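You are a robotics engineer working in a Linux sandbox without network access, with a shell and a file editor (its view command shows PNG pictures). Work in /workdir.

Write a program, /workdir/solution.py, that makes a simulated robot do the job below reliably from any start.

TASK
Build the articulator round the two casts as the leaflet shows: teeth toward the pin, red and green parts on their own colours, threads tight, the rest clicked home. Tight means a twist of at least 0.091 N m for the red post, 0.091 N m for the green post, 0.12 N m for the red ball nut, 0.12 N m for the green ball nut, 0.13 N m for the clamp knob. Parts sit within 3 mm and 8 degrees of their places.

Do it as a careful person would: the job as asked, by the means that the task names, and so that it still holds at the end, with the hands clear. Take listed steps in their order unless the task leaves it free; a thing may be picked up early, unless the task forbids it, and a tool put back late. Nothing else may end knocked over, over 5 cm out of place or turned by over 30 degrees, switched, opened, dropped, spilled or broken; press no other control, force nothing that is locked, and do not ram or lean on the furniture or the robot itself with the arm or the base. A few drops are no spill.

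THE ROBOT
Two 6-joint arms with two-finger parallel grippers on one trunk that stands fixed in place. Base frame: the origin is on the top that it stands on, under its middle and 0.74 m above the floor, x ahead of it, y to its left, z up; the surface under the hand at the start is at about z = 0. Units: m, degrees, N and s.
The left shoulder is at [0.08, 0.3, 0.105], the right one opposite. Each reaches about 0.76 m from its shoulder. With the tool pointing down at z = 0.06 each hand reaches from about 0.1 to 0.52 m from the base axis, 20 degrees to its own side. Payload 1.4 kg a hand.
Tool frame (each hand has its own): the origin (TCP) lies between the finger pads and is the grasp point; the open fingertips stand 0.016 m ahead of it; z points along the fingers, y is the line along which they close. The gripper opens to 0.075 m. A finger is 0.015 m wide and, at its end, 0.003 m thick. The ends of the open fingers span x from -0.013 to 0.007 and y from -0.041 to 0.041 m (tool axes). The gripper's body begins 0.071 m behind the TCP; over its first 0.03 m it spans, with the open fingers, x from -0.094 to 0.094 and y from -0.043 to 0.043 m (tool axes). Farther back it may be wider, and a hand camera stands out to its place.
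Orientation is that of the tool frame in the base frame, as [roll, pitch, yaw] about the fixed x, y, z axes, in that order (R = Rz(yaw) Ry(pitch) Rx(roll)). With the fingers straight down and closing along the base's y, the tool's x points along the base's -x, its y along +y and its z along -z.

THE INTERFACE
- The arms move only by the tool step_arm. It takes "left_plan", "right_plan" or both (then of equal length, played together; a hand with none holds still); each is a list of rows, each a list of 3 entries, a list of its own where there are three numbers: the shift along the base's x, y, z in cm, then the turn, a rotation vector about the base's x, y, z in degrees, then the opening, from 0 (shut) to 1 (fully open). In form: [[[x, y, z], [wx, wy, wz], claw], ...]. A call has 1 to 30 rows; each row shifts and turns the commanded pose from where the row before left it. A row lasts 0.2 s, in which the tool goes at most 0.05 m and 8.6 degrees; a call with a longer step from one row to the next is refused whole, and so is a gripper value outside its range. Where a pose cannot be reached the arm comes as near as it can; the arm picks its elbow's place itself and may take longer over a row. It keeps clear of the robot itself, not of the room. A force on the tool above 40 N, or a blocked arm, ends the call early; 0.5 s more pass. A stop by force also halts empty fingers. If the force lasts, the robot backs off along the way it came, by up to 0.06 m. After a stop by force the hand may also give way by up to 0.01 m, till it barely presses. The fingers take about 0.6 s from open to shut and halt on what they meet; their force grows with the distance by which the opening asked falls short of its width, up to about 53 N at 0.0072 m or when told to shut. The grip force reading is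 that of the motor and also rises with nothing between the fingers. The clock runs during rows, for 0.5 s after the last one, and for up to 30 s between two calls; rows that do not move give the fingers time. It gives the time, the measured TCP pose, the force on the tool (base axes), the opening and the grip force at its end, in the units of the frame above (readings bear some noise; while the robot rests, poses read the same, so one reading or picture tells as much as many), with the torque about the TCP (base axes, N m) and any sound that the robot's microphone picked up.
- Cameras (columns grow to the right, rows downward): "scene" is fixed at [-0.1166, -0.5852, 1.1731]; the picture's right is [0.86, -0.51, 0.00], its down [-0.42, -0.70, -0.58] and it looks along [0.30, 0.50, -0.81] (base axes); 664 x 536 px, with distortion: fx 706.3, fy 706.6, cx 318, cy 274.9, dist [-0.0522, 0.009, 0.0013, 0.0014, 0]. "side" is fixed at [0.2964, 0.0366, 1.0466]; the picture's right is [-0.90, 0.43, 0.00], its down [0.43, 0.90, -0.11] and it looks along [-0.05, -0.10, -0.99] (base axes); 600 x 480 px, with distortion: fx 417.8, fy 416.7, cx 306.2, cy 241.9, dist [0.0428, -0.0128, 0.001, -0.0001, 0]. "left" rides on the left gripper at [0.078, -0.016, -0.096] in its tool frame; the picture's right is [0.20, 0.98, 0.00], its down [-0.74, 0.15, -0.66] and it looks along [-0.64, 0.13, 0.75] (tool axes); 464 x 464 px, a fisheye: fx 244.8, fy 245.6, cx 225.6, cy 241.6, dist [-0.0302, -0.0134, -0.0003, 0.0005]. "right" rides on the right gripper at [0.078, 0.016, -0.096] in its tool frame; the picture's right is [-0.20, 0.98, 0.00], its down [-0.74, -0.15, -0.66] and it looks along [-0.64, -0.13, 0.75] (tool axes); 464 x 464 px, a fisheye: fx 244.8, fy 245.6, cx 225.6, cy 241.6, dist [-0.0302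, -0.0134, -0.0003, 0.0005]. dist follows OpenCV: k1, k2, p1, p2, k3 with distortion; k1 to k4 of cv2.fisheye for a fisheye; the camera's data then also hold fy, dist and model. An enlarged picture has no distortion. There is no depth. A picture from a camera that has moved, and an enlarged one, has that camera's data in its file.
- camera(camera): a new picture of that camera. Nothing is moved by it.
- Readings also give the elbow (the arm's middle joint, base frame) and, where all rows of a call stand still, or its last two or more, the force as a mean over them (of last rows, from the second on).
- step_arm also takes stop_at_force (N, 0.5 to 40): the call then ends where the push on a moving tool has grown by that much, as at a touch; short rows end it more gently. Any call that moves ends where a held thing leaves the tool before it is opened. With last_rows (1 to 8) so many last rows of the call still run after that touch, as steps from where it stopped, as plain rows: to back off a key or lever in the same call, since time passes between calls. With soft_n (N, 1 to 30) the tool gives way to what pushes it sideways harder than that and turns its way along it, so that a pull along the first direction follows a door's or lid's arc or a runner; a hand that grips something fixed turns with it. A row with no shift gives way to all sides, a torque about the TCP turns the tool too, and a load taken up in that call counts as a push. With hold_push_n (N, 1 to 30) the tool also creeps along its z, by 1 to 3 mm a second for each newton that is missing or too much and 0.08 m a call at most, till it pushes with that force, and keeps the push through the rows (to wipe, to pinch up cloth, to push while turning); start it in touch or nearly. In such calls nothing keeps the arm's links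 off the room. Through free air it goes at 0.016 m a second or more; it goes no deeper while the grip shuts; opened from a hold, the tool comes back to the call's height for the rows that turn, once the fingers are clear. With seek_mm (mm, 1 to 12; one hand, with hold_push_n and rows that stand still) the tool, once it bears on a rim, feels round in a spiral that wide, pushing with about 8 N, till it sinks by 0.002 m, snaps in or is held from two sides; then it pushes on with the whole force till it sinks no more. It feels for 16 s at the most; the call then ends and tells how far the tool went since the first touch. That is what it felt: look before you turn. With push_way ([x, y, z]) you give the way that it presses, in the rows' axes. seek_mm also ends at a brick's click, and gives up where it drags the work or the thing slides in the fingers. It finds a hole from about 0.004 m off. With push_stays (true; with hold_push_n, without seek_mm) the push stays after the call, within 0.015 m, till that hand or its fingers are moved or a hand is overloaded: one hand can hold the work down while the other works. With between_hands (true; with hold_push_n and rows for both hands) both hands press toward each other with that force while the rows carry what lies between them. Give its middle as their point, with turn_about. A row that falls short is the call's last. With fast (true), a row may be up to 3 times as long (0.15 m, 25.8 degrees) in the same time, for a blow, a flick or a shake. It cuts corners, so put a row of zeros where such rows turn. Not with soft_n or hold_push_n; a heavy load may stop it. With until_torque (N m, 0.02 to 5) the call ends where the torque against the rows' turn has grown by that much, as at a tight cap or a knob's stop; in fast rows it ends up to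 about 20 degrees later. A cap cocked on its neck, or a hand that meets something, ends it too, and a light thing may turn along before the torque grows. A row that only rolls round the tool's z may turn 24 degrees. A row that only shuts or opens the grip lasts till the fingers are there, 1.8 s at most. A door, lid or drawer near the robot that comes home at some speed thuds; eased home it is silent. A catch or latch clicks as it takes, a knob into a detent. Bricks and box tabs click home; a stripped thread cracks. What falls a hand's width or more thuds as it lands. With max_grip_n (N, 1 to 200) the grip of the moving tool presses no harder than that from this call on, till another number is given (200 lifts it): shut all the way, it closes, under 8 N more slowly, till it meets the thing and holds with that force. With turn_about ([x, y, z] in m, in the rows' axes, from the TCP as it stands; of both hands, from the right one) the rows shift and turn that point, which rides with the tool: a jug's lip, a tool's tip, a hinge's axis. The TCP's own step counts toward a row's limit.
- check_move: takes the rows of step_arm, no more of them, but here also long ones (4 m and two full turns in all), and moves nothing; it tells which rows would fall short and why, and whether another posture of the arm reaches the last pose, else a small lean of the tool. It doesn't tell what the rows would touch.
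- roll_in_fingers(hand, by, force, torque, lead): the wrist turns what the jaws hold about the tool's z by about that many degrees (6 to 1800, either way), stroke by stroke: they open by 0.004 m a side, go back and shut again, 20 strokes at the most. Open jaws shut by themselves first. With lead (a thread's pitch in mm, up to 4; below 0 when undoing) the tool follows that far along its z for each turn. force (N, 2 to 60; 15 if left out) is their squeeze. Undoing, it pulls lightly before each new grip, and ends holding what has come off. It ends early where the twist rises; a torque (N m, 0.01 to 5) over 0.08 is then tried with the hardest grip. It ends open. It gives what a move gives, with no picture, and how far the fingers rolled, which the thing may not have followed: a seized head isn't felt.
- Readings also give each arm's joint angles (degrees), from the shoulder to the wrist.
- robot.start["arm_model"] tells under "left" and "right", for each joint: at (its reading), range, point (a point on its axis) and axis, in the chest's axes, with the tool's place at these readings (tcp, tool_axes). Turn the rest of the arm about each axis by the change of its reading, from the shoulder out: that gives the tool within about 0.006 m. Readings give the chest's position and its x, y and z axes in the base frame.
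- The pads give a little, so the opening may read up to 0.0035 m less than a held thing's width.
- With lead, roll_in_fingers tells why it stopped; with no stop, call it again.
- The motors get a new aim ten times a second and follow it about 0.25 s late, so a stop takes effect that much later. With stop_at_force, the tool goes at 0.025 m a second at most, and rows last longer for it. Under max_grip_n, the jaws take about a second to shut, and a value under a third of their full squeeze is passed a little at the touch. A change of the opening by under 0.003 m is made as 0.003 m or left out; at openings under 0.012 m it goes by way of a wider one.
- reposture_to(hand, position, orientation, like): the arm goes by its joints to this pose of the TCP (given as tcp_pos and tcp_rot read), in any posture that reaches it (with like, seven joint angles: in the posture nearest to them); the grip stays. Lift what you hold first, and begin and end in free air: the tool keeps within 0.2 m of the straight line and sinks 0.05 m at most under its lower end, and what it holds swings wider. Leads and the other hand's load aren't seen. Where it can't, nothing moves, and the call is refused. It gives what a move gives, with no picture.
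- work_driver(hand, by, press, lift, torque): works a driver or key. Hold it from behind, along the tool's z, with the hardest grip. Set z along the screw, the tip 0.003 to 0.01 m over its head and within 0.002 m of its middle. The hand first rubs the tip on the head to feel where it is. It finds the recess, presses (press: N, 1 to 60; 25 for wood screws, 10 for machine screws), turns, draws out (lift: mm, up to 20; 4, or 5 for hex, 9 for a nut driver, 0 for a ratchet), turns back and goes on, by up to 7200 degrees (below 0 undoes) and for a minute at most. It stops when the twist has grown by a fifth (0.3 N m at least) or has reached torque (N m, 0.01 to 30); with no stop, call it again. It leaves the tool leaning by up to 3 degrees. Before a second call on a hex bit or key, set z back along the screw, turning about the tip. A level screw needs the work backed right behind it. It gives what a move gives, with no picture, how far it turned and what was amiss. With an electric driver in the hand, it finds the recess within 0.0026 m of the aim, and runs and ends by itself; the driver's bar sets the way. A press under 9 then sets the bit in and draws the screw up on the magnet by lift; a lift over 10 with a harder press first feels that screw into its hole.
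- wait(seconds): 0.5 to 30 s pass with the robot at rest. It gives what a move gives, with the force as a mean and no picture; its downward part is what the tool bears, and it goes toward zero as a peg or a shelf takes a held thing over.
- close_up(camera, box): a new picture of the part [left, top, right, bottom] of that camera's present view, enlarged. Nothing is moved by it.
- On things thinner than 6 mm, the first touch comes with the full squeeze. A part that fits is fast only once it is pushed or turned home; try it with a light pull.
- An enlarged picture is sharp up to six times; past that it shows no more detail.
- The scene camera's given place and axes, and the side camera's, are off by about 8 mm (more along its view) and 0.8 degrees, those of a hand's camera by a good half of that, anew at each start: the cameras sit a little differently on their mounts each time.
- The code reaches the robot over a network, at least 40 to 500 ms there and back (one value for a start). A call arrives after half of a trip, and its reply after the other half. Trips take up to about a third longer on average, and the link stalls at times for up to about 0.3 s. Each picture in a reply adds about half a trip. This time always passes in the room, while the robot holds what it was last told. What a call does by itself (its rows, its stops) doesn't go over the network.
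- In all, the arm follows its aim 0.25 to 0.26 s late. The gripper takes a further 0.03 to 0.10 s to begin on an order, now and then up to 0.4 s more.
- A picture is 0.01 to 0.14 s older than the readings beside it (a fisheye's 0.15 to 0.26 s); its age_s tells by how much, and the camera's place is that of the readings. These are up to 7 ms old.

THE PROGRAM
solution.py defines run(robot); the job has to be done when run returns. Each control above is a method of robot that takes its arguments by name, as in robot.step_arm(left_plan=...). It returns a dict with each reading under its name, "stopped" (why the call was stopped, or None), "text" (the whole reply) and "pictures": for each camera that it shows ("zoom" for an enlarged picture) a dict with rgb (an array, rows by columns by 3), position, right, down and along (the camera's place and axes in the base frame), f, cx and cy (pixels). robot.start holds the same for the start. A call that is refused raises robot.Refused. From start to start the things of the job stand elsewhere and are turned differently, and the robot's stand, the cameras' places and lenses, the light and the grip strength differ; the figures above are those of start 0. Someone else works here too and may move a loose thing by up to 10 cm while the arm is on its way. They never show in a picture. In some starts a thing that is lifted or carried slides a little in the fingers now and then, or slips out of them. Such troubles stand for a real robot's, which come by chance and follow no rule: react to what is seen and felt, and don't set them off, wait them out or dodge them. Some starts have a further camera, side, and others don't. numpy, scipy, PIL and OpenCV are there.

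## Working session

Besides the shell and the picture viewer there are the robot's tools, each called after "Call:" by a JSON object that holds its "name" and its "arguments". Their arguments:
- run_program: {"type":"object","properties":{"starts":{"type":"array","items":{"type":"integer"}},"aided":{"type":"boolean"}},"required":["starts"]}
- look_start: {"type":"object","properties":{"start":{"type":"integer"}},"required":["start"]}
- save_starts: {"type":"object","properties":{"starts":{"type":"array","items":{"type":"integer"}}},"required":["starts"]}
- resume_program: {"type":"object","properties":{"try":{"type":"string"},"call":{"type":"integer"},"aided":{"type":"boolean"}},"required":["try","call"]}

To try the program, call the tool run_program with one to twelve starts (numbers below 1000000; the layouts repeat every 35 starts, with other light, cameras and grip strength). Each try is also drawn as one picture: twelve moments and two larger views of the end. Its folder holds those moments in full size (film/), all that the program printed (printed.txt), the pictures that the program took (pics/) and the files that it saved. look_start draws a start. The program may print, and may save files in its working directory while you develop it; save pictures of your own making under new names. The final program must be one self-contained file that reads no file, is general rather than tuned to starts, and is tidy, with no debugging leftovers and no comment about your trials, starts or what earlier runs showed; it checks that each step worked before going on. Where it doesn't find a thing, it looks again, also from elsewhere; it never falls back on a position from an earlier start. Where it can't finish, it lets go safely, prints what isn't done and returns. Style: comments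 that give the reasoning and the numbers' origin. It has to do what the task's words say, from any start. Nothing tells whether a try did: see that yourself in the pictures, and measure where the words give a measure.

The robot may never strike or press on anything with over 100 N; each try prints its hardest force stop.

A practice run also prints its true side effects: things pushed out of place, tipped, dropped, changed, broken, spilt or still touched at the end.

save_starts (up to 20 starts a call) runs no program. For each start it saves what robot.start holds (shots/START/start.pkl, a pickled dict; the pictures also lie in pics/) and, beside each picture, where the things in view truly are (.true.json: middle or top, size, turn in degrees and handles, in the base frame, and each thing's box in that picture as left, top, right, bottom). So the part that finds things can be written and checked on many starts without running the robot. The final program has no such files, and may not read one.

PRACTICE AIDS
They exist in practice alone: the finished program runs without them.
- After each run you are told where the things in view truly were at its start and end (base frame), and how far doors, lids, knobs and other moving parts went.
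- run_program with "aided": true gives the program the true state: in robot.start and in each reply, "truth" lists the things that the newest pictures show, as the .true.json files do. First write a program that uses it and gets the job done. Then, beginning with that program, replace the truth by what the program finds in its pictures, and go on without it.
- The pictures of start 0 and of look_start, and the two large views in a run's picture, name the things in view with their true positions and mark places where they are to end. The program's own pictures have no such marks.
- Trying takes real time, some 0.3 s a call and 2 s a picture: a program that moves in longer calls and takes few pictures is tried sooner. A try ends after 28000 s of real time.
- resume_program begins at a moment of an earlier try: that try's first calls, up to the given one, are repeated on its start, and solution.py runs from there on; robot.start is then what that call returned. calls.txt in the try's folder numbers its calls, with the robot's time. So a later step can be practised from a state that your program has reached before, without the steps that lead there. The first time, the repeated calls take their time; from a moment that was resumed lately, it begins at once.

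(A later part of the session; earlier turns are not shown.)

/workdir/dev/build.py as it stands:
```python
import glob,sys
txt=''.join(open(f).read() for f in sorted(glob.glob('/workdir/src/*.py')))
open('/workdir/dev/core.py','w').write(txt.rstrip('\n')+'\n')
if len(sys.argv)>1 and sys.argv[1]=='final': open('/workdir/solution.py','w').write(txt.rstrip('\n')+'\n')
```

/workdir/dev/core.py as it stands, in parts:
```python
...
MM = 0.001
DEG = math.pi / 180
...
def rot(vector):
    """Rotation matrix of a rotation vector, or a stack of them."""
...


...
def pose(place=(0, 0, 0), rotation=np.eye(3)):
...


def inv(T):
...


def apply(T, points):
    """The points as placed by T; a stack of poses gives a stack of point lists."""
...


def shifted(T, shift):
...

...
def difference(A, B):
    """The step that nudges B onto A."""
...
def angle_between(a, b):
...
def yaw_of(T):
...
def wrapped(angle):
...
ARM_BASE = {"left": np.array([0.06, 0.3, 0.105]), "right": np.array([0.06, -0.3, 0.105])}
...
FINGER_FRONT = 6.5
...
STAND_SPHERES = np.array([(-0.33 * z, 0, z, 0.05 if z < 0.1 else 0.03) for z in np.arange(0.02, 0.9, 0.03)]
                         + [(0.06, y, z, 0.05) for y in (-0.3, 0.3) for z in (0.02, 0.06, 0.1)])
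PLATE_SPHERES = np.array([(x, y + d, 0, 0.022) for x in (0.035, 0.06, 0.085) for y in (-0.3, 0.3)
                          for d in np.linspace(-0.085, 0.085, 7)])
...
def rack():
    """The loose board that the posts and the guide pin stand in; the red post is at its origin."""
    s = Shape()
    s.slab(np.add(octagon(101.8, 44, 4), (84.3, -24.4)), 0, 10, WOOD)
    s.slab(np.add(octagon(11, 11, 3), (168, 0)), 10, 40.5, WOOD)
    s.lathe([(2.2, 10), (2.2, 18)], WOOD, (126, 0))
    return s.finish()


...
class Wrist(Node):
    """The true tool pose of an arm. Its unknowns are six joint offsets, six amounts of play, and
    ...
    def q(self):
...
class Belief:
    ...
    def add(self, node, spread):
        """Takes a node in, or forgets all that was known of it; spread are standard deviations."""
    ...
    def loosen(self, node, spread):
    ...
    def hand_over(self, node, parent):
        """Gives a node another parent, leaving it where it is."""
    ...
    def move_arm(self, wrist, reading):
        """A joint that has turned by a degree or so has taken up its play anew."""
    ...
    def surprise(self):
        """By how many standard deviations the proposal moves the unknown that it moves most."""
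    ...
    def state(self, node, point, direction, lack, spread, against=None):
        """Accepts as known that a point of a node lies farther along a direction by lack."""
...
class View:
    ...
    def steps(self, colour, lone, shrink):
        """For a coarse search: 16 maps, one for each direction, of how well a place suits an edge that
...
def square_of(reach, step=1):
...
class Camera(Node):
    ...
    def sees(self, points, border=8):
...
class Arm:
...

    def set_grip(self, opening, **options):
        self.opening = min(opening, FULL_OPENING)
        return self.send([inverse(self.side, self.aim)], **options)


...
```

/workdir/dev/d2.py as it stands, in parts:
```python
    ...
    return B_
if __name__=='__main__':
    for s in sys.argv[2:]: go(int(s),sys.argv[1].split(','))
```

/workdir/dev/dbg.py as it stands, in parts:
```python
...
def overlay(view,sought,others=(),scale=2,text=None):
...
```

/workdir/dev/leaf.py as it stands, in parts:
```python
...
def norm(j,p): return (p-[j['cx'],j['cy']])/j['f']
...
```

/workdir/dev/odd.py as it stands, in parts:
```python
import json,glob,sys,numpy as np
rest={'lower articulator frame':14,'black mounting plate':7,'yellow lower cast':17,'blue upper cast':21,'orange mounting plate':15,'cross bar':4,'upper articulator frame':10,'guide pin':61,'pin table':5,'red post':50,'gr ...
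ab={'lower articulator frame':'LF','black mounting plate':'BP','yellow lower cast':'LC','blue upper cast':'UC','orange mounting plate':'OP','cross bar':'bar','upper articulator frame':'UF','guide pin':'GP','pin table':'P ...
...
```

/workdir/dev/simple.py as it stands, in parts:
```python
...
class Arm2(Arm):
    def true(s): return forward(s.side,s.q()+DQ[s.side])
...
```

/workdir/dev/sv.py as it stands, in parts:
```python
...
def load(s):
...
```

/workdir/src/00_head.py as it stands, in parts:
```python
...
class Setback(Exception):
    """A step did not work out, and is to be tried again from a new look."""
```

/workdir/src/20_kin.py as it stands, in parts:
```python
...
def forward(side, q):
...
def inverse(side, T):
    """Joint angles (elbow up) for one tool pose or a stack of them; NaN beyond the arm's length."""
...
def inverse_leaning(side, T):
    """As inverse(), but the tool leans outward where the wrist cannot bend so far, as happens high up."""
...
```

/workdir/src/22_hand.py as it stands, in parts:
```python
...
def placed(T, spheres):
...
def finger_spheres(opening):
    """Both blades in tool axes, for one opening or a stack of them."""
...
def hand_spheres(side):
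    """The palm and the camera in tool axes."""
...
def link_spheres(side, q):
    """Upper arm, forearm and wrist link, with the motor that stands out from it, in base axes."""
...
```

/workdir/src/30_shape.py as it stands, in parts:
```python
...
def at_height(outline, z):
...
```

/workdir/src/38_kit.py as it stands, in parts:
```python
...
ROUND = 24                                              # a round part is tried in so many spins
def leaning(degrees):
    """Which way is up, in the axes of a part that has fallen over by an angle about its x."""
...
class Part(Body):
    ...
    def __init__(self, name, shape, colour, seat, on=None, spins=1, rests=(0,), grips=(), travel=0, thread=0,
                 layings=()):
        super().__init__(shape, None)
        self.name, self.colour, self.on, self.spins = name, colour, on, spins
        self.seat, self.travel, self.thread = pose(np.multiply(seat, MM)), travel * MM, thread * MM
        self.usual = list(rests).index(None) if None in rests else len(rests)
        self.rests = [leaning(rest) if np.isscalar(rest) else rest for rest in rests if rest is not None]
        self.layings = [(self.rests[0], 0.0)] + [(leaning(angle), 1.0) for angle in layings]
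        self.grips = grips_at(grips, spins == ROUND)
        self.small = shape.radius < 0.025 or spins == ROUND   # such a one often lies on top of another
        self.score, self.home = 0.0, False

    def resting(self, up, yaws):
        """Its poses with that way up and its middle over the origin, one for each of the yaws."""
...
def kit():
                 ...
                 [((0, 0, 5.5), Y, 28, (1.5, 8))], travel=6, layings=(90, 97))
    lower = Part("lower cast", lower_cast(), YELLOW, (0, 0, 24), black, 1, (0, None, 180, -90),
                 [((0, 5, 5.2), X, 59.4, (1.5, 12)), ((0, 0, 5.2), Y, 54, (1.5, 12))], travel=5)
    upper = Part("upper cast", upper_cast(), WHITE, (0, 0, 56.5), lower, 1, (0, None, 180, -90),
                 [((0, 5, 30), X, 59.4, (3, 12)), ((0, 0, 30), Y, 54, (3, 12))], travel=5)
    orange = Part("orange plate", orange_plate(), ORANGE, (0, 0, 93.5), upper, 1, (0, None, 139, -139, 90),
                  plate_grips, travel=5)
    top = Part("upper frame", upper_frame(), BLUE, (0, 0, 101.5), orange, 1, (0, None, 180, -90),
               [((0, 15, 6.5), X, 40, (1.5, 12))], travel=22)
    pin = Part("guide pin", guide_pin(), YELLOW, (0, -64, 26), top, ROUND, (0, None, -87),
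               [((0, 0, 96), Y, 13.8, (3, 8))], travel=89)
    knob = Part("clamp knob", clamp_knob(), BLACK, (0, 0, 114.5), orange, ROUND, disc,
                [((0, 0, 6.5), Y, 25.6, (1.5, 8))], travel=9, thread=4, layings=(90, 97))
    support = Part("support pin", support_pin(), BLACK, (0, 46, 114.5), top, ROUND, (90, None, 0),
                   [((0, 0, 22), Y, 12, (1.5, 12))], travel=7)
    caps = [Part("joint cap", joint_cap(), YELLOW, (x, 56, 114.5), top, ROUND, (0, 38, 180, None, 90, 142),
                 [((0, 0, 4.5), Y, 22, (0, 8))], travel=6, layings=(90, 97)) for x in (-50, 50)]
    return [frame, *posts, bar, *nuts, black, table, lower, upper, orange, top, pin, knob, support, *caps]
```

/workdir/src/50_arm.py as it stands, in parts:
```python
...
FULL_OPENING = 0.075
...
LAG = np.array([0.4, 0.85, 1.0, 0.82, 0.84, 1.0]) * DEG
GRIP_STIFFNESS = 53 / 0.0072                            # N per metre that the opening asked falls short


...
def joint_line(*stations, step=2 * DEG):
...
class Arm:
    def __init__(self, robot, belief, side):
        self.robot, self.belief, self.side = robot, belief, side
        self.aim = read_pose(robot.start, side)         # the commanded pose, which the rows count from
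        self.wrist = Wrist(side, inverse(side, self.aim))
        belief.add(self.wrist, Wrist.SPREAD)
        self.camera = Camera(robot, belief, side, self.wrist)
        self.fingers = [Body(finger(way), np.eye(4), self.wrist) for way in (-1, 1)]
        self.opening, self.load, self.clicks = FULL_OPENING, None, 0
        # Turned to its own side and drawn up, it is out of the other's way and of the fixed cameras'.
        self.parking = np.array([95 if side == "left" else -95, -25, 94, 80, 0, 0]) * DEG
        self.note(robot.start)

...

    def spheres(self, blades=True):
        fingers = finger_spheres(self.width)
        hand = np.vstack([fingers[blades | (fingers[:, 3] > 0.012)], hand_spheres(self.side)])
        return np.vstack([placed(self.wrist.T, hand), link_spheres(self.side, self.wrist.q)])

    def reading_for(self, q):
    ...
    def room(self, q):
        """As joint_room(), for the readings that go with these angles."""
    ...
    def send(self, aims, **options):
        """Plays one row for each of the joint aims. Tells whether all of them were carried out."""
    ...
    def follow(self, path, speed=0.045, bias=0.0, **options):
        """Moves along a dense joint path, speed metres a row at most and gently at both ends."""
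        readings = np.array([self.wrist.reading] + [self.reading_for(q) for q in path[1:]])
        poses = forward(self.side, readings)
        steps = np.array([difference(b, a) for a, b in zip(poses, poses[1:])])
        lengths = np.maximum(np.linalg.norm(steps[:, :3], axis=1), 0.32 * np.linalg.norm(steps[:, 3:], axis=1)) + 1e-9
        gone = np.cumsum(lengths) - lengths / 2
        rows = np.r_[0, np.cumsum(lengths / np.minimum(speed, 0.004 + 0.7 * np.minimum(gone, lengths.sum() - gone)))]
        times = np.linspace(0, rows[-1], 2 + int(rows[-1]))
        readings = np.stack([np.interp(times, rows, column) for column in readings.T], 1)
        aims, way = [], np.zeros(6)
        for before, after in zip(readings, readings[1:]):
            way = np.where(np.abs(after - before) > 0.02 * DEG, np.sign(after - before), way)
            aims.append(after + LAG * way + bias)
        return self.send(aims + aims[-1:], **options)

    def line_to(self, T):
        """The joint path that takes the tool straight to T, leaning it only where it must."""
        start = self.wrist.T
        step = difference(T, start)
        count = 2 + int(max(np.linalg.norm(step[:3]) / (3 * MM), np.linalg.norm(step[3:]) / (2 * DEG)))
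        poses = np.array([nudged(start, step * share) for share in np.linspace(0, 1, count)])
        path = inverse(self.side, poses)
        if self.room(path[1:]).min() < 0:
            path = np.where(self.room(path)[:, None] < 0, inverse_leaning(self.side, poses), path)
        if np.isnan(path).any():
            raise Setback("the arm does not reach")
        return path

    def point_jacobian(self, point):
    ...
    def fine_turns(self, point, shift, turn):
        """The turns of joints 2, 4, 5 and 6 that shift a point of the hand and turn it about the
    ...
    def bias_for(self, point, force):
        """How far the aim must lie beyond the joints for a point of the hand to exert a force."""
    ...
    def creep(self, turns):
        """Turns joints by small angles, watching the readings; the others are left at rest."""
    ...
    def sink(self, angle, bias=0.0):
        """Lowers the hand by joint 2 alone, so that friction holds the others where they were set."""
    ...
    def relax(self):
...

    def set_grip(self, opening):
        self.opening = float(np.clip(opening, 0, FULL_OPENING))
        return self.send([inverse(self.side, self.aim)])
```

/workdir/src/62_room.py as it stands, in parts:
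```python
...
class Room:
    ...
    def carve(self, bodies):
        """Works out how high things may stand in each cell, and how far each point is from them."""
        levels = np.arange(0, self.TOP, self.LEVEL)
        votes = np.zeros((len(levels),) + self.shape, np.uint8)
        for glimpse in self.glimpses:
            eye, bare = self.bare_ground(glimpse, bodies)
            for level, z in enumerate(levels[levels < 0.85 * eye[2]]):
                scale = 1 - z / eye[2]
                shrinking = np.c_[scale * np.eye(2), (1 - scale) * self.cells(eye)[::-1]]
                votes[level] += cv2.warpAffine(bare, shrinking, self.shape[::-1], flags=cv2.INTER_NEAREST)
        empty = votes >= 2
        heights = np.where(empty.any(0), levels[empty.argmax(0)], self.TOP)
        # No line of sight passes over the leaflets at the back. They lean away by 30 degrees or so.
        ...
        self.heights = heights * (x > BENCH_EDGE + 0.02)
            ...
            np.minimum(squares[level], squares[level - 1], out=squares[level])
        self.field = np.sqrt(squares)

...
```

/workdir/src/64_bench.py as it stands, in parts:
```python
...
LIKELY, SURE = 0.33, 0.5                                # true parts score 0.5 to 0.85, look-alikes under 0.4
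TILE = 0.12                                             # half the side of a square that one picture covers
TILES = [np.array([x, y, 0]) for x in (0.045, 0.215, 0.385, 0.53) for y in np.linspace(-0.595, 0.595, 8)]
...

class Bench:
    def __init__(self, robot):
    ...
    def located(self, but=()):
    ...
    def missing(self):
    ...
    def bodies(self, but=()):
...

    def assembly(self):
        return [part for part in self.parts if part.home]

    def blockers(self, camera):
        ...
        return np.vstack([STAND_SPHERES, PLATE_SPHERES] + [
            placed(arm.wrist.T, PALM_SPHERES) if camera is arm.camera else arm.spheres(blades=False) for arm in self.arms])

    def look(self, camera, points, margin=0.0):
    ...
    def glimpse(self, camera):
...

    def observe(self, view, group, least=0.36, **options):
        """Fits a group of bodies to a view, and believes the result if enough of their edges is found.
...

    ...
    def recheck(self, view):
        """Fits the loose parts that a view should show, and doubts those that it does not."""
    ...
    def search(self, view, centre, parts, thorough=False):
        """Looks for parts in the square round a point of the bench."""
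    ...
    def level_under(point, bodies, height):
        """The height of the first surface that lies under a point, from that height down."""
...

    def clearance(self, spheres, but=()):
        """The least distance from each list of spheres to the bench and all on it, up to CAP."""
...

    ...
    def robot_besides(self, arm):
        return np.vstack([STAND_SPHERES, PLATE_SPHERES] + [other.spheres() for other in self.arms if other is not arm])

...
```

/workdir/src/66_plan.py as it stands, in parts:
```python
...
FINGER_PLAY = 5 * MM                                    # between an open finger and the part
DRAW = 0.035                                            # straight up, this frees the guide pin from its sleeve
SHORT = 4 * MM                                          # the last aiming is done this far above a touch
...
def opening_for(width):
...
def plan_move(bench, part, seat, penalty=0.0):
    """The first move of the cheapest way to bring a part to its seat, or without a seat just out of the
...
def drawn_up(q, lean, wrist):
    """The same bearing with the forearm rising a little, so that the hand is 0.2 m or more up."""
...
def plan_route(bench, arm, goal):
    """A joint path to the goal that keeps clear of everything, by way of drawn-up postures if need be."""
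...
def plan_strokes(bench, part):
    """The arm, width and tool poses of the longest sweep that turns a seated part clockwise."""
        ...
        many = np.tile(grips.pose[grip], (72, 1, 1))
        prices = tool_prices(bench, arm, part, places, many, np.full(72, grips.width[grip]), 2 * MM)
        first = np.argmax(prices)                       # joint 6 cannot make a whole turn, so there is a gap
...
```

```bash
cd /workdir; python3 - <<'E'
def sub(f,a,b):
    t=open(f).read(); assert a in t,(f,a); open(f,'w').write(t.replace(a,b))
sub('src/50_arm.py','''    def spheres(self, blades=True):
        fingers = finger_spheres(self.width)
        hand = np.vstack([fingers[blades | (fingers[:, 3] > 0.012)], hand_spheres(self.side)])
        return np.vstack([placed(self.wrist.T, hand), link_spheres(self.side, self.wrist.q)])
''','''    def spheres(self, q):
        """Its bulk in a posture, without the thin blades of the fingers."""
        fingers = finger_spheres(self.width)
        hand = np.vstack([fingers[fingers[:, 3] > 0.012], hand_spheres(self.side)])
        return np.vstack([placed(forward(self.side, q), hand), link_spheres(self.side, q)])
''')
sub('src/50_arm.py','''    def set_grip(self, opening):
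        self.opening = float(np.clip(opening, 0, FULL_OPENING))
        return self.send([inverse(self.side, self.aim)])''','''    def set_grip(self, opening, **options):
        self.opening = float(opening)
        return self.send([inverse(self.side, self.aim)], **options)''')
sub('src/50_arm.py','GRIP_STIFFNESS = 53 / 0.0072                            # N per metre that the opening asked falls short\n','')
sub('src/50_arm.py','''        lengths = np.maximum(np.linalg.norm(steps[:, :3], axis=1), 0.32 * np.linalg.norm(steps[:, 3:], axis=1)) + 1e-9''','''        # The longest turn of a row, 8.6 degrees, counts as much as its longest shift, 0.05 m.
        lengths = np.maximum(np.linalg.norm(steps[:, :3], axis=1), np.linalg.norm(steps[:, 3:], axis=1) / 3.1) + 1e-9''')
sub('src/64_bench.py','arm.spheres(blades=False)','arm.spheres(arm.wrist.q)')
sub('src/64_bench.py','''        return np.vstack([STAND_SPHERES, PLATE_SPHERES] + [other.spheres() for other in self.arms if other is not arm])''','''        """One arm works at a time, while the other is parked."""
        return np.vstack([STAND_SPHERES, PLATE_SPHERES] + [
            other.spheres(other.parking) for other in self.arms if other is not arm])''')
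sub('src/66_plan.py','np.full(72, grips.width[grip]), 2 * MM)','np.full(72, grips.width[grip] + SWEEP_PLAY), 2 * MM)')
sub('src/66_plan.py','DRAW = 0.035 ','SWEEP_PLAY = 5 * MM                                     # more opening, for swinging back round a part\nDRAW = 0.035 ')
sub('src/38_kit.py','''        self.seat, self.travel, self.thread = pose(np.multiply(seat, MM)), travel * MM, thread * MM
''','''        self.seat, self.stages, self.thread = pose(np.multiply(seat, MM)), np.ravel(travel) * MM, thread * MM
        self.travel = self.stages[0]
''')
sub('src/38_kit.py','travel=22)','travel=(22, 9))')
sub('src/38_kit.py','travel=89)','travel=(89, 60, 30))')
E
cat > src/70_hands.py <<'E'


# ======================================================================================
# Handling parts. Every touch is aimed by a picture that shows the hand and the part together.
# ======================================================================================

STANDOFF = 0.035                                        # from where a part or a seat is first looked at
CLICK_FORCE = 30                                        # the task's push fits take up to about 25 N


def twin_near(part, T, like):
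    """Of the poses that look the same as T, the one that is nearest to another."""
    turn, step = yaw_of(inv(T) @ like), 2 * math.pi / part.spins
    return T @ pose(rotation=rot(Z * (turn if part.spins == ROUND else round(turn / step) * step)))


def seat_of(part):
    return part.on.T @ inv(part.on.seat) @ part.seat


class Hands:
    def __init__(self, bench):
        self.bench, self.belief = bench, bench.belief

    def check_load(self, arm):
        """The pads give by 3.5 mm at most, so a narrower grip than that has lost the part."""
        if arm.load is not None and arm.width < arm.held_width - 4.5 * MM:
            raise Setback(f"the {arm.load.name} is not in the fingers")

    def go(self, arm, path, **options):
        done = arm.follow(path, **options)
        self.check_load(arm)
        if not done:
            raise Setback("the arm was stopped")

    def rise(self, arm, height):
        self.go(arm, arm.line_to(shifted(arm.wrist.T, Z * height)), speed=0.012)

    def park(self, arm):
        if np.abs(arm.wrist.q - arm.parking).max() > 6 * DEG:
            self.go(arm, plan_route(self.bench, arm, arm.parking))

    def travel(self, arm, q):
        for other in self.bench.arms:
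            if other is not arm:
                self.park(other)
        if not arm.room(q) > -2 * DEG:
            raise Setback("the arm does not reach")
        self.go(arm, plan_route(self.bench, arm, q))

    def above(self, arm, part, T):
        """The posture straight above a tool pose in which the fingertips are clear of a part."""
        height = apply(part.T, part.shape.hull)[:, 2].max() + 0.012 - apply(T, TIP)[2]
        return inverse_leaning(arm.side, shifted(T, Z * max(height, STANDOFF)))

    def see(self, camera, groups, points, margin=0.012):
        """Fits each group to a new picture of the points. Tells for each whether it was found."""
        view = self.bench.look(camera, points, margin)
        shares = [view and self.bench.observe(view, group) for group in groups]
        return [share and share >= FOUND for share in shares]

    def see_part(self, arm, part):
        points = apply(part.T, part.shape.hull)
        doubt = math.sqrt(np.trace(self.belief.doubt(part, arm.camera)[:3, :3]))
        return self.see(arm.camera, [[part]], points, 0.008 + 2 * doubt)[0]

    def see_seat(self, camera, part):
        """Looks at a part and at the articulator round its seat."""
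        seat = seat_of(part)[:3, 3]
        points = np.vstack([apply(part.T, part.shape.hull).clip(seat - 0.07, seat + 0.07), seat + square_around(0.03)])
        return self.see(camera, [[part], self.bench.assembly([part])], points)

    def close_in(self, arm, goal, point, watch, tolerance, radius):
        """Stops just above the tool pose goal(), and sets the wrist so that joint 2 alone will bring a
        point (tool axes) and all within a radius of it there. Returns the angle for joint 2."""
        self.go(arm, arm.line_to(shifted(goal(), Z * SHORT)), speed=0.008)
        for tries_left in range(4, -1, -1):
            watch()
            here, there = apply(arm.wrist.T, point), apply(goal(), point)
            turns = arm.fine_turns(here, there - here, difference(goal(), arm.wrist.T)[5])
            wrist = turns * (0, 0, 0, 1, 1, 1)
            step = arm.point_jacobian(here) @ wrist
            if not tries_left or np.linalg.norm(step[:3]) + abs(step[5]) * radius < tolerance:
                break
            if np.linalg.norm(step[:3]) > 5 * MM or here[2] + step[2] - there[2] < 1 * MM:
                self.go(arm, arm.line_to(shifted(goal(), Z * (SHORT + 1 * MM))), speed=0.008)
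            else:
                arm.creep(wrist)
        return turns[1]

    def approach(self, move, part):
        """Goes above a part and looks at it. Tells whether the move that was planned still suits."""
        arm, before = move.arm, part.T
        arm.opening = float(opening_for(move.width))
        self.travel(arm, self.above(arm, part, part.T @ move.take))
        self.bench.allow_for_nudge(part)
        if not self.see_part(arm, part):
            part.score = 0.0
            raise Setback(f"the {part.name} is not where it was")
        self.bench.rest_on_support(part)
        step = difference(part.T @ move.take, before @ move.take)
        return np.linalg.norm(step[:3]) < 6 * MM and np.linalg.norm(step[3:]) < 7 * DEG

    def pick(self, move, part):
        arm = move.arm
        arm.sink(self.close_in(arm, lambda: part.T @ move.take, TIP, lambda: self.see_part(arm, part), 0.8 * MM, 0.01))
        self.grasp(arm, part, move.width)
        self.rise(arm, DRAW + 5 * MM)
        if not self.see_part(arm, part):
            self.belief.loosen(part, np.repeat([4 * MM, 10 * DEG], 3))
            if not self.see_part(arm, part):
                raise Setback(f"the {part.name} cannot be made out in the fingers")

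    def grasp(self, arm, part, width):
        arm.set_grip(0, max_grip_n=200)
        arm.load, arm.held_width = part, width
        self.belief.hand_over(part, arm.wrist)
        # Closing centres the part and squares it to the pads; it hardly moves it along them.
        self.belief.loosen(part, [1 * MM, 3 * MM, 0.7 * MM, 2 * DEG, 1.5 * DEG, 2 * DEG])
        self.check_load(arm)
        if arm.width > width + 3 * MM:
            raise Setback(f"the fingers have not closed on the {part.name}")
        site = apply(part.T, part.shape.middle * (0, 0, 1) if part.spins == ROUND else part.shape.middle)
        if part.spins == ROUND:
            line = arm.wrist.T[:3, 1]
            self.belief.state(part, site, line, (arm.wrist.T[:3, 3] - site) @ line, 0.7 * MM, arm.wrist)

    def let_go(self, arm, parent=None):
        part, arm.load = arm.load, None
        arm.set_grip(opening_for(arm.held_width))
        self.belief.hand_over(part, parent)
        self.belief.loosen(part, np.repeat([1.5 * MM, 2 * DEG], 3))

    def withdraw(self, arm, part):
        height = apply(part.T, part.shape.hull)[:, 2].max() + 0.012 - apply(arm.wrist.T, TIP)[2]
        self.rise(arm, max(height, 0.03))

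    def see_load(self, arm):
        """A carried part may have slid, mostly along the pads and round the line of closing."""
        self.belief.loosen(arm.load, [2 * MM, 0.2 * MM, 2 * MM, 0.5 * DEG, 4 * DEG, 0.5 * DEG])
        if not self.see_part(arm, arm.load):
            self.belief.loosen(arm.load, [6 * MM, 1 * MM, 6 * MM, 2 * DEG, 15 * DEG, 2 * DEG])
            if not self.see_part(arm, arm.load):
                raise Setback(f"the {arm.load.name} cannot be made out in the fingers")

    def set_down(self, move, part):
        arm, place = move.arm, move.place @ inv(move.take)
        self.travel(arm, inverse_leaning(arm.side, shifted(move.place, Z * STANDOFF)))
        self.see_load(arm)
        goal = twin_near(part, place, part.T) @ inv(part.value)
        self.go(arm, arm.line_to(shifted(goal, Z * SHORT)), speed=0.008)
        corners = apply(part.T, part.shape.hull)
        tips = placed(arm.wrist.T, finger_spheres(arm.width))
        drop = min(corners[:, 2].min(), (tips[:, 2] - tips[:, 3]).min()) + 1 * MM
        arm.sink(-drop / arm.point_jacobian(corners.mean(0))[2, 1])
        arm.relax()
        self.let_go(arm)
        self.withdraw(arm, part)
        self.belief.loosen(part, np.repeat([4 * MM, 5 * DEG], 3))
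        if not self.see_part(arm, part):
            part.score = 0.0
            raise Setback(f"the {part.name} has not stayed where it was put")
        self.bench.rest_on_support(part)

    def height_over_seat(self, arm, part):
        """By a picture, since under a load the readings are further off than otherwise."""
        self.belief.loosen(arm.wrist, np.r_[np.zeros(6), 2 * Wrist.PLAY, np.zeros(3)])
        self.belief.loosen(part, np.repeat([0.7 * MM, 1 * DEG], 3))
        self.see_seat(arm.camera, part)
        return part.T[2, 3] - seat_of(part)[2, 3]

    def mate(self, move, part):
        """Brings a held part down over its pegs, as far as it goes without force."""
        arm = move.arm

        def goal(height):
            return shifted(twin_near(part, seat_of(part), move.place @ part.value), Z * height) @ inv(part.value)

        def watch():
            self.see_seat(arm.camera, part)
        self.travel(arm, inverse_leaning(arm.side, goal(part.travel + 0.025)))
        self.see_load(arm)
        self.bench.allow_for_nudge(self.bench.frame)
        if not self.see_seat(arm.camera, part)[1]:
            raise Setback("the articulator is not where it was")
        self.go(arm, arm.line_to(goal(part.travel + 0.012)), speed=0.008)
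        for camera in [arm.camera] + self.bench.fixed:
            self.see_seat(camera, part)
        for stage in part.stages:
            entry = min(stage - part.thread, 7 * MM)
            for miss in ((0, 0), (1.3, 0), (-1.3, 0), (0, 1.3), (0, -1.3)):
                offset = np.r_[miss, 0] * MM
                angle = self.close_in(arm, lambda: shifted(goal(stage), offset), part.value[:3, 3], watch, 0.3 * MM,
                                      0.0 if part.spins == ROUND else 0.7 * part.shape.radius)
                foot = part.T[:3, 3]
                arm.sink(angle - entry / arm.point_jacobian(foot)[2, 1], arm.bias_for(foot, -3 * Z))
                self.check_load(arm)
                if self.height_over_seat(arm, part) < stage - 2 * MM:
                    break
                self.rise(arm, 0.01)
            else:
                raise Setback(f"the {part.name} does not go on")
        if part.stages[-1] - part.thread > 10 * MM:
            self.go(arm, arm.line_to(goal(part.thread)), speed=0.004)

    def press(self, arm, point, force):
        """Pushes straight down at a point of the hand, and eases off again. Tells whether it clicked."""
        clicks, start = arm.clicks, arm.wrist.reading
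        bias = arm.bias_for(point, -force * Z) + LAG * np.eye(6)[1]
        arm.send([start + bias * share for share in np.minimum(np.arange(1, 11) / 8, 1)])
        lead = inverse(arm.side, arm.aim) - arm.wrist.reading
        arm.send([arm.wrist.reading + lead * share for share in (0.7, 0.4, 0.1, -0.1)])
        arm.relax()
        return arm.clicks > clicks

    def tighten(self, part):
        """Screws a part down in strokes, till the wrist feels it come tight."""
        arm, width, tools = plan_strokes(self.bench, part)
        sweep, opening = inv(part.T) @ tools, float(opening_for(width + SWEEP_PLAY))
        arm.opening = opening

        def watch():
            self.belief.loosen(part, [0, 0, 0.5 * MM, 0, 0, 0])
            self.belief.loosen(self.bench.frame, [0.5 * MM, 0.5 * MM, 0, 0, 0, 0.5 * DEG])
            self.see_seat(arm.camera, part)

        def upright():
            return pose(part.T[:3, 3], place[:3, :3])
        place = part.T
        self.travel(arm, self.above(arm, part, tools[0]))
        watch()
        for stroke in range(16):
            arm.sink(self.close_in(arm, lambda: upright() @ sweep[0], TIP, watch, 0.6 * MM, 0.0))
            arm.set_grip(0, max_grip_n=0.25 / (0.46 * width))
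            if abs(arm.width - width) > 4 * MM:
                raise Setback(f"the fingers have missed the {part.name}")
            held = inv(upright()) @ arm.wrist.T
            turns = -np.arange(len(sweep)) * 5 * DEG
            path = inverse(arm.side, upright() @ pose(np.outer(turns / (2 * math.pi), Z * MM), rot(np.outer(turns, Z))) @ held)
            path = path[arm.room(path) > -1 * DEG]
            done = arm.follow(path, bias=arm.bias_for(part.T[:3, 3], -4 * Z), until_torque=0.2)
            tight = not done or -arm.torque[2] > 0.33 or arm.torque[2] > 0.33
            arm.relax()
            arm.set_grip(opening)
            if tight:
                break
            back = inverse(arm.side, shifted(upright() @ sweep[::-1], Z * SHORT))
            self.go(arm, back[np.abs(back[:, 5] - arm.wrist.q[5]).argmin():], speed=0.12, fast=True)
        else:
            raise Setback(f"the {part.name} does not come tight")
        self.withdraw(arm, part)
        return arm
E
cat > src/80_job.py <<'E'


# ======================================================================================
# The job.
# ======================================================================================

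def vantage(arm, point):
    """A posture high over the bench, from which the hand's camera looks down at a point."""
    way = point - ARM_BASE[arm.side]
    return drawn_up((math.atan2(way[1], way[0]), 0, 0, 0, 0, 0), np.interp(np.hypot(*way[:2]), (0.2, 0.45), (-32, 15)), 83)


class Job(Hands):
    def look_over(self, camera, tile, thorough=False):
        view = self.bench.look(camera, np.vstack([tile + square_around(TILE - 0.01), tile + 0.1 * Z]))
        if view is not None:
            self.bench.recheck(view)
            self.bench.search(view, tile, self.bench.missing(), thorough)

    def survey(self):
        bench = self.bench
        for arm in bench.arms:
            tips = [(FINGER_FRONT * MM, way * (arm.width / 2 + out), z) for way in (-1, 1)
                    for out, z in ((0, 0.016), (0.016, -0.035))]
            self.see(arm.camera, [arm.fingers], apply(arm.wrist.T, tips))
            self.go(arm, joint_line(arm.wrist.q, drawn_up(arm.wrist.q, 15, 83), arm.parking))
        tiles = sorted(TILES, key=lambda tile: np.hypot(1.5 * (tile[0] - 0.3), tile[1]))
        for camera in bench.fixed[::-1]:
            bench.glimpse(camera)
            for tile in tiles:
                if camera.sees(tile):
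                    self.look_over(camera, tile)
        for arm in bench.arms:
            own = [tile for tile in TILES if tile[1] * ARM_BASE[arm.side][1] > 0
                   and np.linalg.norm((tile - ARM_BASE[arm.side])[:2]) > 0.12]
            for tile in sorted(own, key=lambda tile: -vantage(arm, tile)[0] * ARM_BASE[arm.side][1]):
                self.go(arm, joint_line(arm.wrist.q, vantage(arm, tile)))
                self.look_over(arm.camera, tile)
                bench.glimpse(arm.camera)
            self.go(arm, joint_line(arm.wrist.q, arm.parking))
        bench.room.carve(bench.located())
        bench.frame.home = True

    def fetch(self, part):
        """Picks a part up so that it can be put on its seat, setting it down on the way where it must."""
        for _ in range(8):
            move = plan_move(self.bench, part, seat_of(part))
            if move is None:
                raise Setback(f"no hand can take the {part.name}")
            if self.approach(move, part):
                self.pick(move, part)
                if move.final:
                    return move
                self.set_down(move, part)
        raise Setback(f"the {part.name} cannot be brought into a hold that suits")

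    def install(self, part):
        move = self.fetch(part)
        arm = move.arm
        self.mate(move, part)
        self.press(arm, part.T[:3, 3], 8 if part.thread else CLICK_FORCE)
        self.let_go(arm, self.bench.frame)
        self.withdraw(arm, part)
        self.see_seat(arm.camera, part)
        if part.thread:
            self.bench.settle(part, part.thread)
            arm = self.tighten(part)
            self.see_seat(arm.camera, part)
        self.bench.settle(part, 0.0)
E
python3 - <<'E'
def sub(f,a,b):
    t=open(f).read(); assert a in t,(f,a); open(f,'w').write(t.replace(a,b))
f='/workdir/src/64_bench.py'
sub(f,'''    def assembly(self):
        return [part for part in self.parts if part.home]''','''    def assembly(self, but=()):
        return [part for part in self.parts if part.home and part not in but]''')
sub(f,'least=0.36','least=FOUND')
sub(f,'TILE = 0.12 ','FOUND = 0.36                                            # the share of its edges that shows a part to be there\nTILE = 0.12 ')
sub(f,'class Bench:','''def square_around(half):
    return at_height(square_of(1)[[0, 2, 6, 8]] * half, 0)


class Bench:''')
sub(f,'''    def clearance(self, spheres''','''    def allow_for_nudge(self, part):
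        """Whatever stands loose may have been pushed a little since it was last seen."""
        self.belief.loosen(part, [3 * MM, 3 * MM, 0, 0, 0, 2 * DEG])

    def rest_on_support(self, part):
        """A part that seems to end just above or below a surface rests on it."""
        corners = apply(part.T, part.shape.hull)
        lowest = corners[corners[:, 2].argmin()]
        gap = self.level_under(lowest, self.located([part]), lowest[2] + 4 * MM) - lowest[2]
        if abs(gap) < 3.5 * MM:
            self.belief.state(part, lowest, Z, gap, 0.5 * MM)

    def settle(self, part, height):
        """From now on a part belongs to the articulator, at that height over its seat."""
        part.parent, part.value, part.home = self.frame, shifted(part.seat, Z * height), True
        self.belief.add(part, [0.3 * MM, 0.3 * MM, 0.5 * MM + height / 3, 0.3 * DEG, 0.3 * DEG, 0.5 * DEG])

    def clearance(self, spheres''')
sub('/workdir/src/50_arm.py','self.opening, self.load, self.clicks = FULL_OPENING, None, 0','self.opening, self.load, self.held_width, self.clicks = FULL_OPENING, None, 0.0, 0')
E
python3 dev/build.py
cat > dev/tru.py <<'E'
import os
os.environ.setdefault('OMP_NUM_THREADS','1');os.environ.setdefault('OPENBLAS_NUM_THREADS','1')
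import sys,json,glob,time; sys.path.insert(0,'/workdir/dev')
from dbg import *
NAME={'lower articulator frame':'lower frame','black mounting plate':'black plate','yellow lower cast':'lower cast','blue upper cast':'upper cast','orange mounting plate':'orange plate','upper articulator frame':'upper frame'}
def tname(t): return NAME.get(t['name'],t['name'])
def shot_truth(s):
    th={}
    for f in glob.glob(f'/workdir/shots/{s}/pics/*.true.json'):
        for t in json.load(open(f))['things']: th[(t['name'],tuple(t['centre']))]=t
    return list(th.values())
def tpose(t,part,lean_yaw=None):
    sh=part.shape;tl=t['tilt']
    up=leaning(tl) if tl>3 else Z
    T=part.resting(up,[t['yaw']*DEG+(0 if lean_yaw is None else lean_yaw)])[0]
    T[:2,3]+=t['centre'][:2];T[2,3]+=max(0,t['foot_top_z'][0]);return T
E
cat > dev/p1.py <<'E'
# offline planner check on true layouts
from tru import *
class Fake:
    def __init__(s,st): s.start=st
def make(s):
    st=pickle.load(open(f'/workdir/shots/{s}/start.pkl','rb'));B=Bench(Fake(st));th=shot_truth(s)
    for t in th:
        c=[p for p in B.parts if p.name==tname(t) and p.score==0]
        if c: c[0].value=tpose(t,c[0]);c[0].score=1;B.belief.add(c[0],[1e-3]*6)
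    P={p.name:p for p in B.parts}
    if P['red post'].score and P['green post'].score:
        g=(P['guide pin'] if P['guide pin'].score else P['green post']).T[:3,3]-P['red post'].T[:3,3];B.rack.value=pose([*P['red post'].T[:2,3],0],rot(Z*math.atan2(g[1],g[0])));B.rack.score=1
    B.room.heights[:]=0;x=B.room.LOW[0]+B.room.CELL*np.arange(B.room.shape[0]);B.room.heights[(x>.49)|(x<.12)]=.1
    for a in B.arms: B.belief.move_arm(a.wrist,a.parking)
    B.frame.home=True
    return B
def desc(m,part):
    T=part.T@m.take
    return '%s%s t%.0f>%.0f'%(m.arm.side[0].upper(),'' if m.final else '*',angle_between(T[:3,2],-Z)/DEG,angle_between(m.place[:3,2],-Z)/DEG)
if __name__=='__main__':
  for s in map(int,sys.argv[1:]):
    B=make(s);o=[];t0=time.time()
    for p in B.parts[1:]:
        w=[]
        for k in range(4 if p.score else 0):
            m=plan_move(B,p,seat_of(p))
            if m is None: w.append('NONE');break
            w.append(desc(m,p))
            if m.final: break
            p.value=m.place@inv(m.take)
        p.score=1;B.settle(p,0)
        if p.thread:
            try: a,_,T=plan_strokes(B,p);w.append('%s%d/%.0f'%(a.side[0],5*len(T)-5,angle_between(T[0,:3,2],-Z)/DEG))
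            except Setback: w.append('NOSTROKE')
        o.append(p.name.replace('ball ','')+' '+','.join(w))
    print(s,'%.0fs'%(time.time()-t0),' | '.join(o),flush=True)
E
cd dev; python3 p1.py 20 0 6
```

```text
20 12s red post R t0>0,l200/0 | green post R t0>0,r200/0 | cross bar R t7>7 | red nut R t38>52,l200/0 | green nut R t30>60,r200/0 | black plate R t8>7 | pin table R t0>0 | lower cast L* t0>0,R t0>0 | upper cast R t0>0 | orange plate R t0>0 | upper frame L t15>15 | guide pin R t23>23 | clamp knob R t8>7,r200/0 | support pin  | joint cap R t8>7 | joint cap R t0>0
0 12s red post L t7>7,l200/0 | green post L t8>7,l200/0 | cross bar L t0>0 | red nut L* t0>0,L t30>60,l200/0 | green nut R* t0>0,L t30>60,l200/0 | black plate R t30>30 | pin table L t0>0 | lower cast L* t0>0,L t30>30 | upper cast L t0>0 | orange plate L t0>0 | upper frame L t23>23 | guide pin R t30>30 | clamp knob L t0>0,l200/0 | support pin  | joint cap R t11>38 | joint cap L t7>7
6 9s red post R t0>0,r200/0 | green post R t0>0,r200/0 | cross bar R t0>0 | red nut R t30>60,r200/0 | green nut R t38>52,r200/0 | black plate R t30>30 | pin table R t30>30 | lower cast R t30>30 | upper cast R t0>0 | orange plate R t0>0 | upper frame R t23>23 | guide pin R t23>23 | clamp knob R t15>15,r200/0 | support pin  | joint cap R* t45>38,R* t7>0,R t37>52 | joint cap R t0>0
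```

```bash
cd /workdir; df -h . | tail -1; python3 - <<'E'
def sub(f,a,b):
    t=open(f).read(); assert a in t,(f,a); open(f,'w').write(t.replace(a,b))
sub('src/62_room.py','self.field = np.sqrt(squares)','self.field = np.sqrt(squares).astype(np.float16)')
E
cat > dev/har.py <<'E'
from tru import *
import zlib,traceback,functools
G=dict(robot=None,calls=0,clock=0,n=0,log=None,truth={},depth=0,pics=True)
def log(*a):
    G['log'].write('%6.1f %s%s\n'%(G['clock'],' '*G['depth'],' '.join(str(x) for x in a)));G['log'].flush()
def f1(v): return '['+' '.join('%.1f'%x for x in np.ravel(v))+']'
class Proxy:
    def __getstate__(s): return {}
    def __setstate__(s,d): pass
    def __getattr__(s,n):
        if n.startswith('__'): raise AttributeError(n)
        a=getattr(G['robot'],n)
        if n in('start','Refused'): return a
        def call(**k):
            G['calls']+=1;r=a(**k)
            G['clock']=r.get('clock',G['clock']) or G['clock']
            if 'truth' in r: G['last_truth']=r['truth']
            if n not in('close_up','camera'):
              for l in r['text'].split('\n'):
                if l.strip() and not any(l.startswith(x) for x in('clock','left_','right_','chest')) and 'joints allow' not in l: log('>>',l[:300])
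            return r
        return call
def true_all():
    out={}
    for c in('scene','side','left','right'):
        if c in G['robot'].start['pictures'] or G.get('resumed'):
            try: r=Proxy().camera(camera=c)
            except Exception: continue
            for t in r.get('truth',[]): out[(t['name'],tuple(np.round(t['centre'],2)))]=t
            if G.get('quick',True) and c=='side': break
    return list(out.values())
def true_rel(name):
    if not G['aided']: return
    th=true_all();F=[t for t in th if tname(t)=='lower frame']
    if not F: return
    F=F[0];sh=G['job'].bench.frame.shape;T=pose(F['centre'],rot(Z*F['yaw']*DEG))@pose(-sh.middle);T[2,3]=0
    for t in th:
        if tname(t)==name: log('TRUE',name,'rel',f1(apply(inv(T),t['centre'])/MM),'yaw %.0f tilt %.0f'%(wrapped((t['yaw']-F['yaw'])*DEG)/DEG,t['tilt']),'z',f1(np.array(t['foot_top_z'])/MM),'frame',f1(np.array(F['centre'][:2])/MM),F['yaw'])
def wrap(cls,name,before=None,after=None):
    f=getattr(cls,name)
    @functools.wraps(f)
    def g(*a,**k):
        if before:
            m=before(*a,**k)
            if m is not None: log(name,m)
        G['depth']+=1
        try: r=f(*a,**k)
        finally: G['depth']-=1
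        if after:
            m=after(r,*a,**k)
            if m is not None: log(name,'=',m)
        return r
    setattr(cls,name,g)
def nm(b): return getattr(b,'name','finger')
def st(a): return 'p%s F%s Mz%.2f w%.1f'%(f1(a.wrist.T[:3,3]/MM),f1(a.force),a.torque[2],a.width/MM)
def install_logging():
    obs=Bench.observe
    def observe(s,view,group,*a,**k):
        B=[b.T for b in group];C=view.T;rej=s.belief.reject;acc=s.belief.accept;info={}
        def note(ok):
            info['su']=s.belief.surprise();info['d']=difference(inv(view.T)@group[0].T,inv(C)@B[0]);info['ok']=ok
            if G['pics'] and (G.get('phase')!='survey'):
                G['n']+=1;cv2.imwrite('ov/%04d.jpg'%G['n'],overlay(view,group,s.bodies(),1,'%d %s %s'%(G['n'],nm(group[0]),'' if ok else 'REJ')),[1,88])
        s.belief.reject=lambda:(note(False),rej());s.belief.accept=lambda:(note(True),acc())
        try: r=obs(s,view,group,*a,**k)
        finally: del s.belief.reject,s.belief.accept
        if G.get('phase')!='survey': log('see#%d'%G['n'],view.camera.name[:2],nm(group[0]),'-' if r is None else '%.2f'%r,'su%.1f'%info['su'],'d%s %.1f'%(f1(C[:3,:3]@info['d'][:3]/MM),np.linalg.norm(info['d'][3:])/DEG),'' if info['ok'] else 'REJ')
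        return r
    Bench.observe=observe
    wrap(Bench,'admit',before=lambda s,v,p,T,sc:'%s %s %.2f at %s'%(v.camera.name,p.name,sc,f1(apply(T,p.shape.middle)/MM)))
    pm=core.plan_move
    def plan_move(b,p,*a,**k):
        t=time.process_time();m=pm(b,p,*a,**k)
        log('plan',p.name,'NONE' if m is None else '%s final=%s tilt %.0f>%.0f take%s q%s>%s'%(m.arm.side,m.final,angle_between((p.T@m.take)[:3,2],-Z)/DEG,angle_between(m.place[:3,2],-Z)/DEG,f1(apply(m.take,TIP)/MM),(inverse(m.arm.side,p.T@m.take)/DEG).round().astype(int),(inverse(m.arm.side,m.place)/DEG).round().astype(int)),'%.1fs'%(time.process_time()-t));return m
    core.plan_move=plan_move
    wrap(Hands,'travel',after=lambda r,s,a,q:'%s %s'%(a.side,st(a)))
    wrap(Hands,'close_in',after=lambda r,s,a,goal,pt,*x:'J2 %.2f rest %s tilt %.1f %s'%(r/DEG,f1((apply(goal(),pt)-apply(a.wrist.T,pt)-a.point_jacobian(apply(a.wrist.T,pt))[:3,1]*r)/MM),np.linalg.norm(difference(goal(),a.wrist.T)[3:5])/DEG,st(a)))
    wrap(Arm,'creep',after=lambda r,a,t:f1(t[3:]/DEG))
    wrap(Arm,'sink',after=lambda r,a,*x,**k:st(a))
    wrap(Hands,'grasp',after=lambda r,s,a,p,w:st(a))
    wrap(Hands,'height_over_seat',after=lambda r,s,a,p:(true_rel(p.name),'%.1f off %s'%(r/MM,f1((p.T[:2,3]-seat_of(p)[:2,3])/MM)))[1])
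    wrap(Hands,'press',after=lambda r,s,a,*x,**k:'%s %s'%(r,st(a)))
    for n in('pick','set_down','mate'): wrap(Hands,n,before=lambda s,m,p:p.name)
    wrap(Hands,'tighten',before=lambda s,p:(true_rel(p.name),p.name)[1])
    wrap(Bench,'settle',before=lambda s,p,h:(true_rel(p.name),'%s seen %s tilt %.1f'%(p.name,f1((inv(s.frame.T)@p.T)[:3,3]/MM),angle_between(p.T[:3,2],Z)/DEG))[1])
    wrap(Arm,'follow',after=lambda r,a,*x,**k:st(a) if 'until_torque' in k or not r else None)
    wrap(Arm,'send',after=lambda r,a,aims,**k:st(a) if G.get('verbose') or sys._getframe(2).f_code.co_name=='press' else None)
def checkpoint(job,tag):
    g,job.bench.room.glimpses=job.bench.room.glimpses,[]
    open('ck_%s.pkl'%tag,'wb').write(zlib.compress(pickle.dumps((job,G['calls'],G['n'])),1));job.bench.room.glimpses=g
    log('CHECKPOINT',tag,'call',G['calls'],'cpu %.0f'%time.process_time())
def check_survey(job,fix):
    B=job.bench;th=G['start_truth'] if G['aided'] else []
    if G['aided']:
        seen={(t['name'],tuple(np.round(t['centre'],2))):t for t in th+true_all()};th=list(seen.values())
    F=[t for t in th if tname(t)=='lower frame'];off=apply(B.frame.T,B.frame.shape.middle)-F[0]['centre'] if F and B.frame.score>0 else np.zeros(3)
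    o=[]
    for p in B.things:
        c=[t for t in th if tname(t)==p.name];m=apply(p.T,p.shape.middle) if p.score>0 else np.full(3,9.)
        d=min([np.linalg.norm((m-off-t['centre'])[:2]) for t in c]) if c else -1e-3
        o.append('%s %.2f%s'%(p.name,p.score,' WRONG' if d>.02 else ''))
    log('SURVEY off',f1(off/MM),'; '.join(o))
def begin(robot,resume=None):
    G.update(robot=robot,log=open('log.txt','w'),aided='truth' in robot.start,start_truth=robot.start.get('truth'));os.makedirs('ov',exist_ok=True);install_logging()
    if resume:
        job,G['calls'],G['n']=pickle.loads(zlib.decompress(open(resume,'rb').read()));G['resumed']=True
    else:
        job=Job(Bench(Proxy()));G['phase']='survey';G['job']=job;job.survey();G['phase']=None;check_survey(job,True)
    G['job']=job;return job
def run_parts(job,upto=99):
    for k,p in enumerate(job.bench.parts[:upto]):
        if p.home: continue
        checkpoint(job,'%02d'%k);log('=====',p.name)
        try: job.install(p)
        except Exception:
            log('FAIL',traceback.format_exc());print('FAIL',p.name,traceback.format_exc()[-300:]);break
    log('END cpu %.0f'%time.process_time())
E
cat > solution.py <<'E'
import sys; sys.path.insert(0,'/workdir/dev')
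from har import *
def run(robot):
    run_parts(begin(robot))
E
python3 dev/build.py
```

```text
/dev/vda        252G  3.0G   79G   4% /
```

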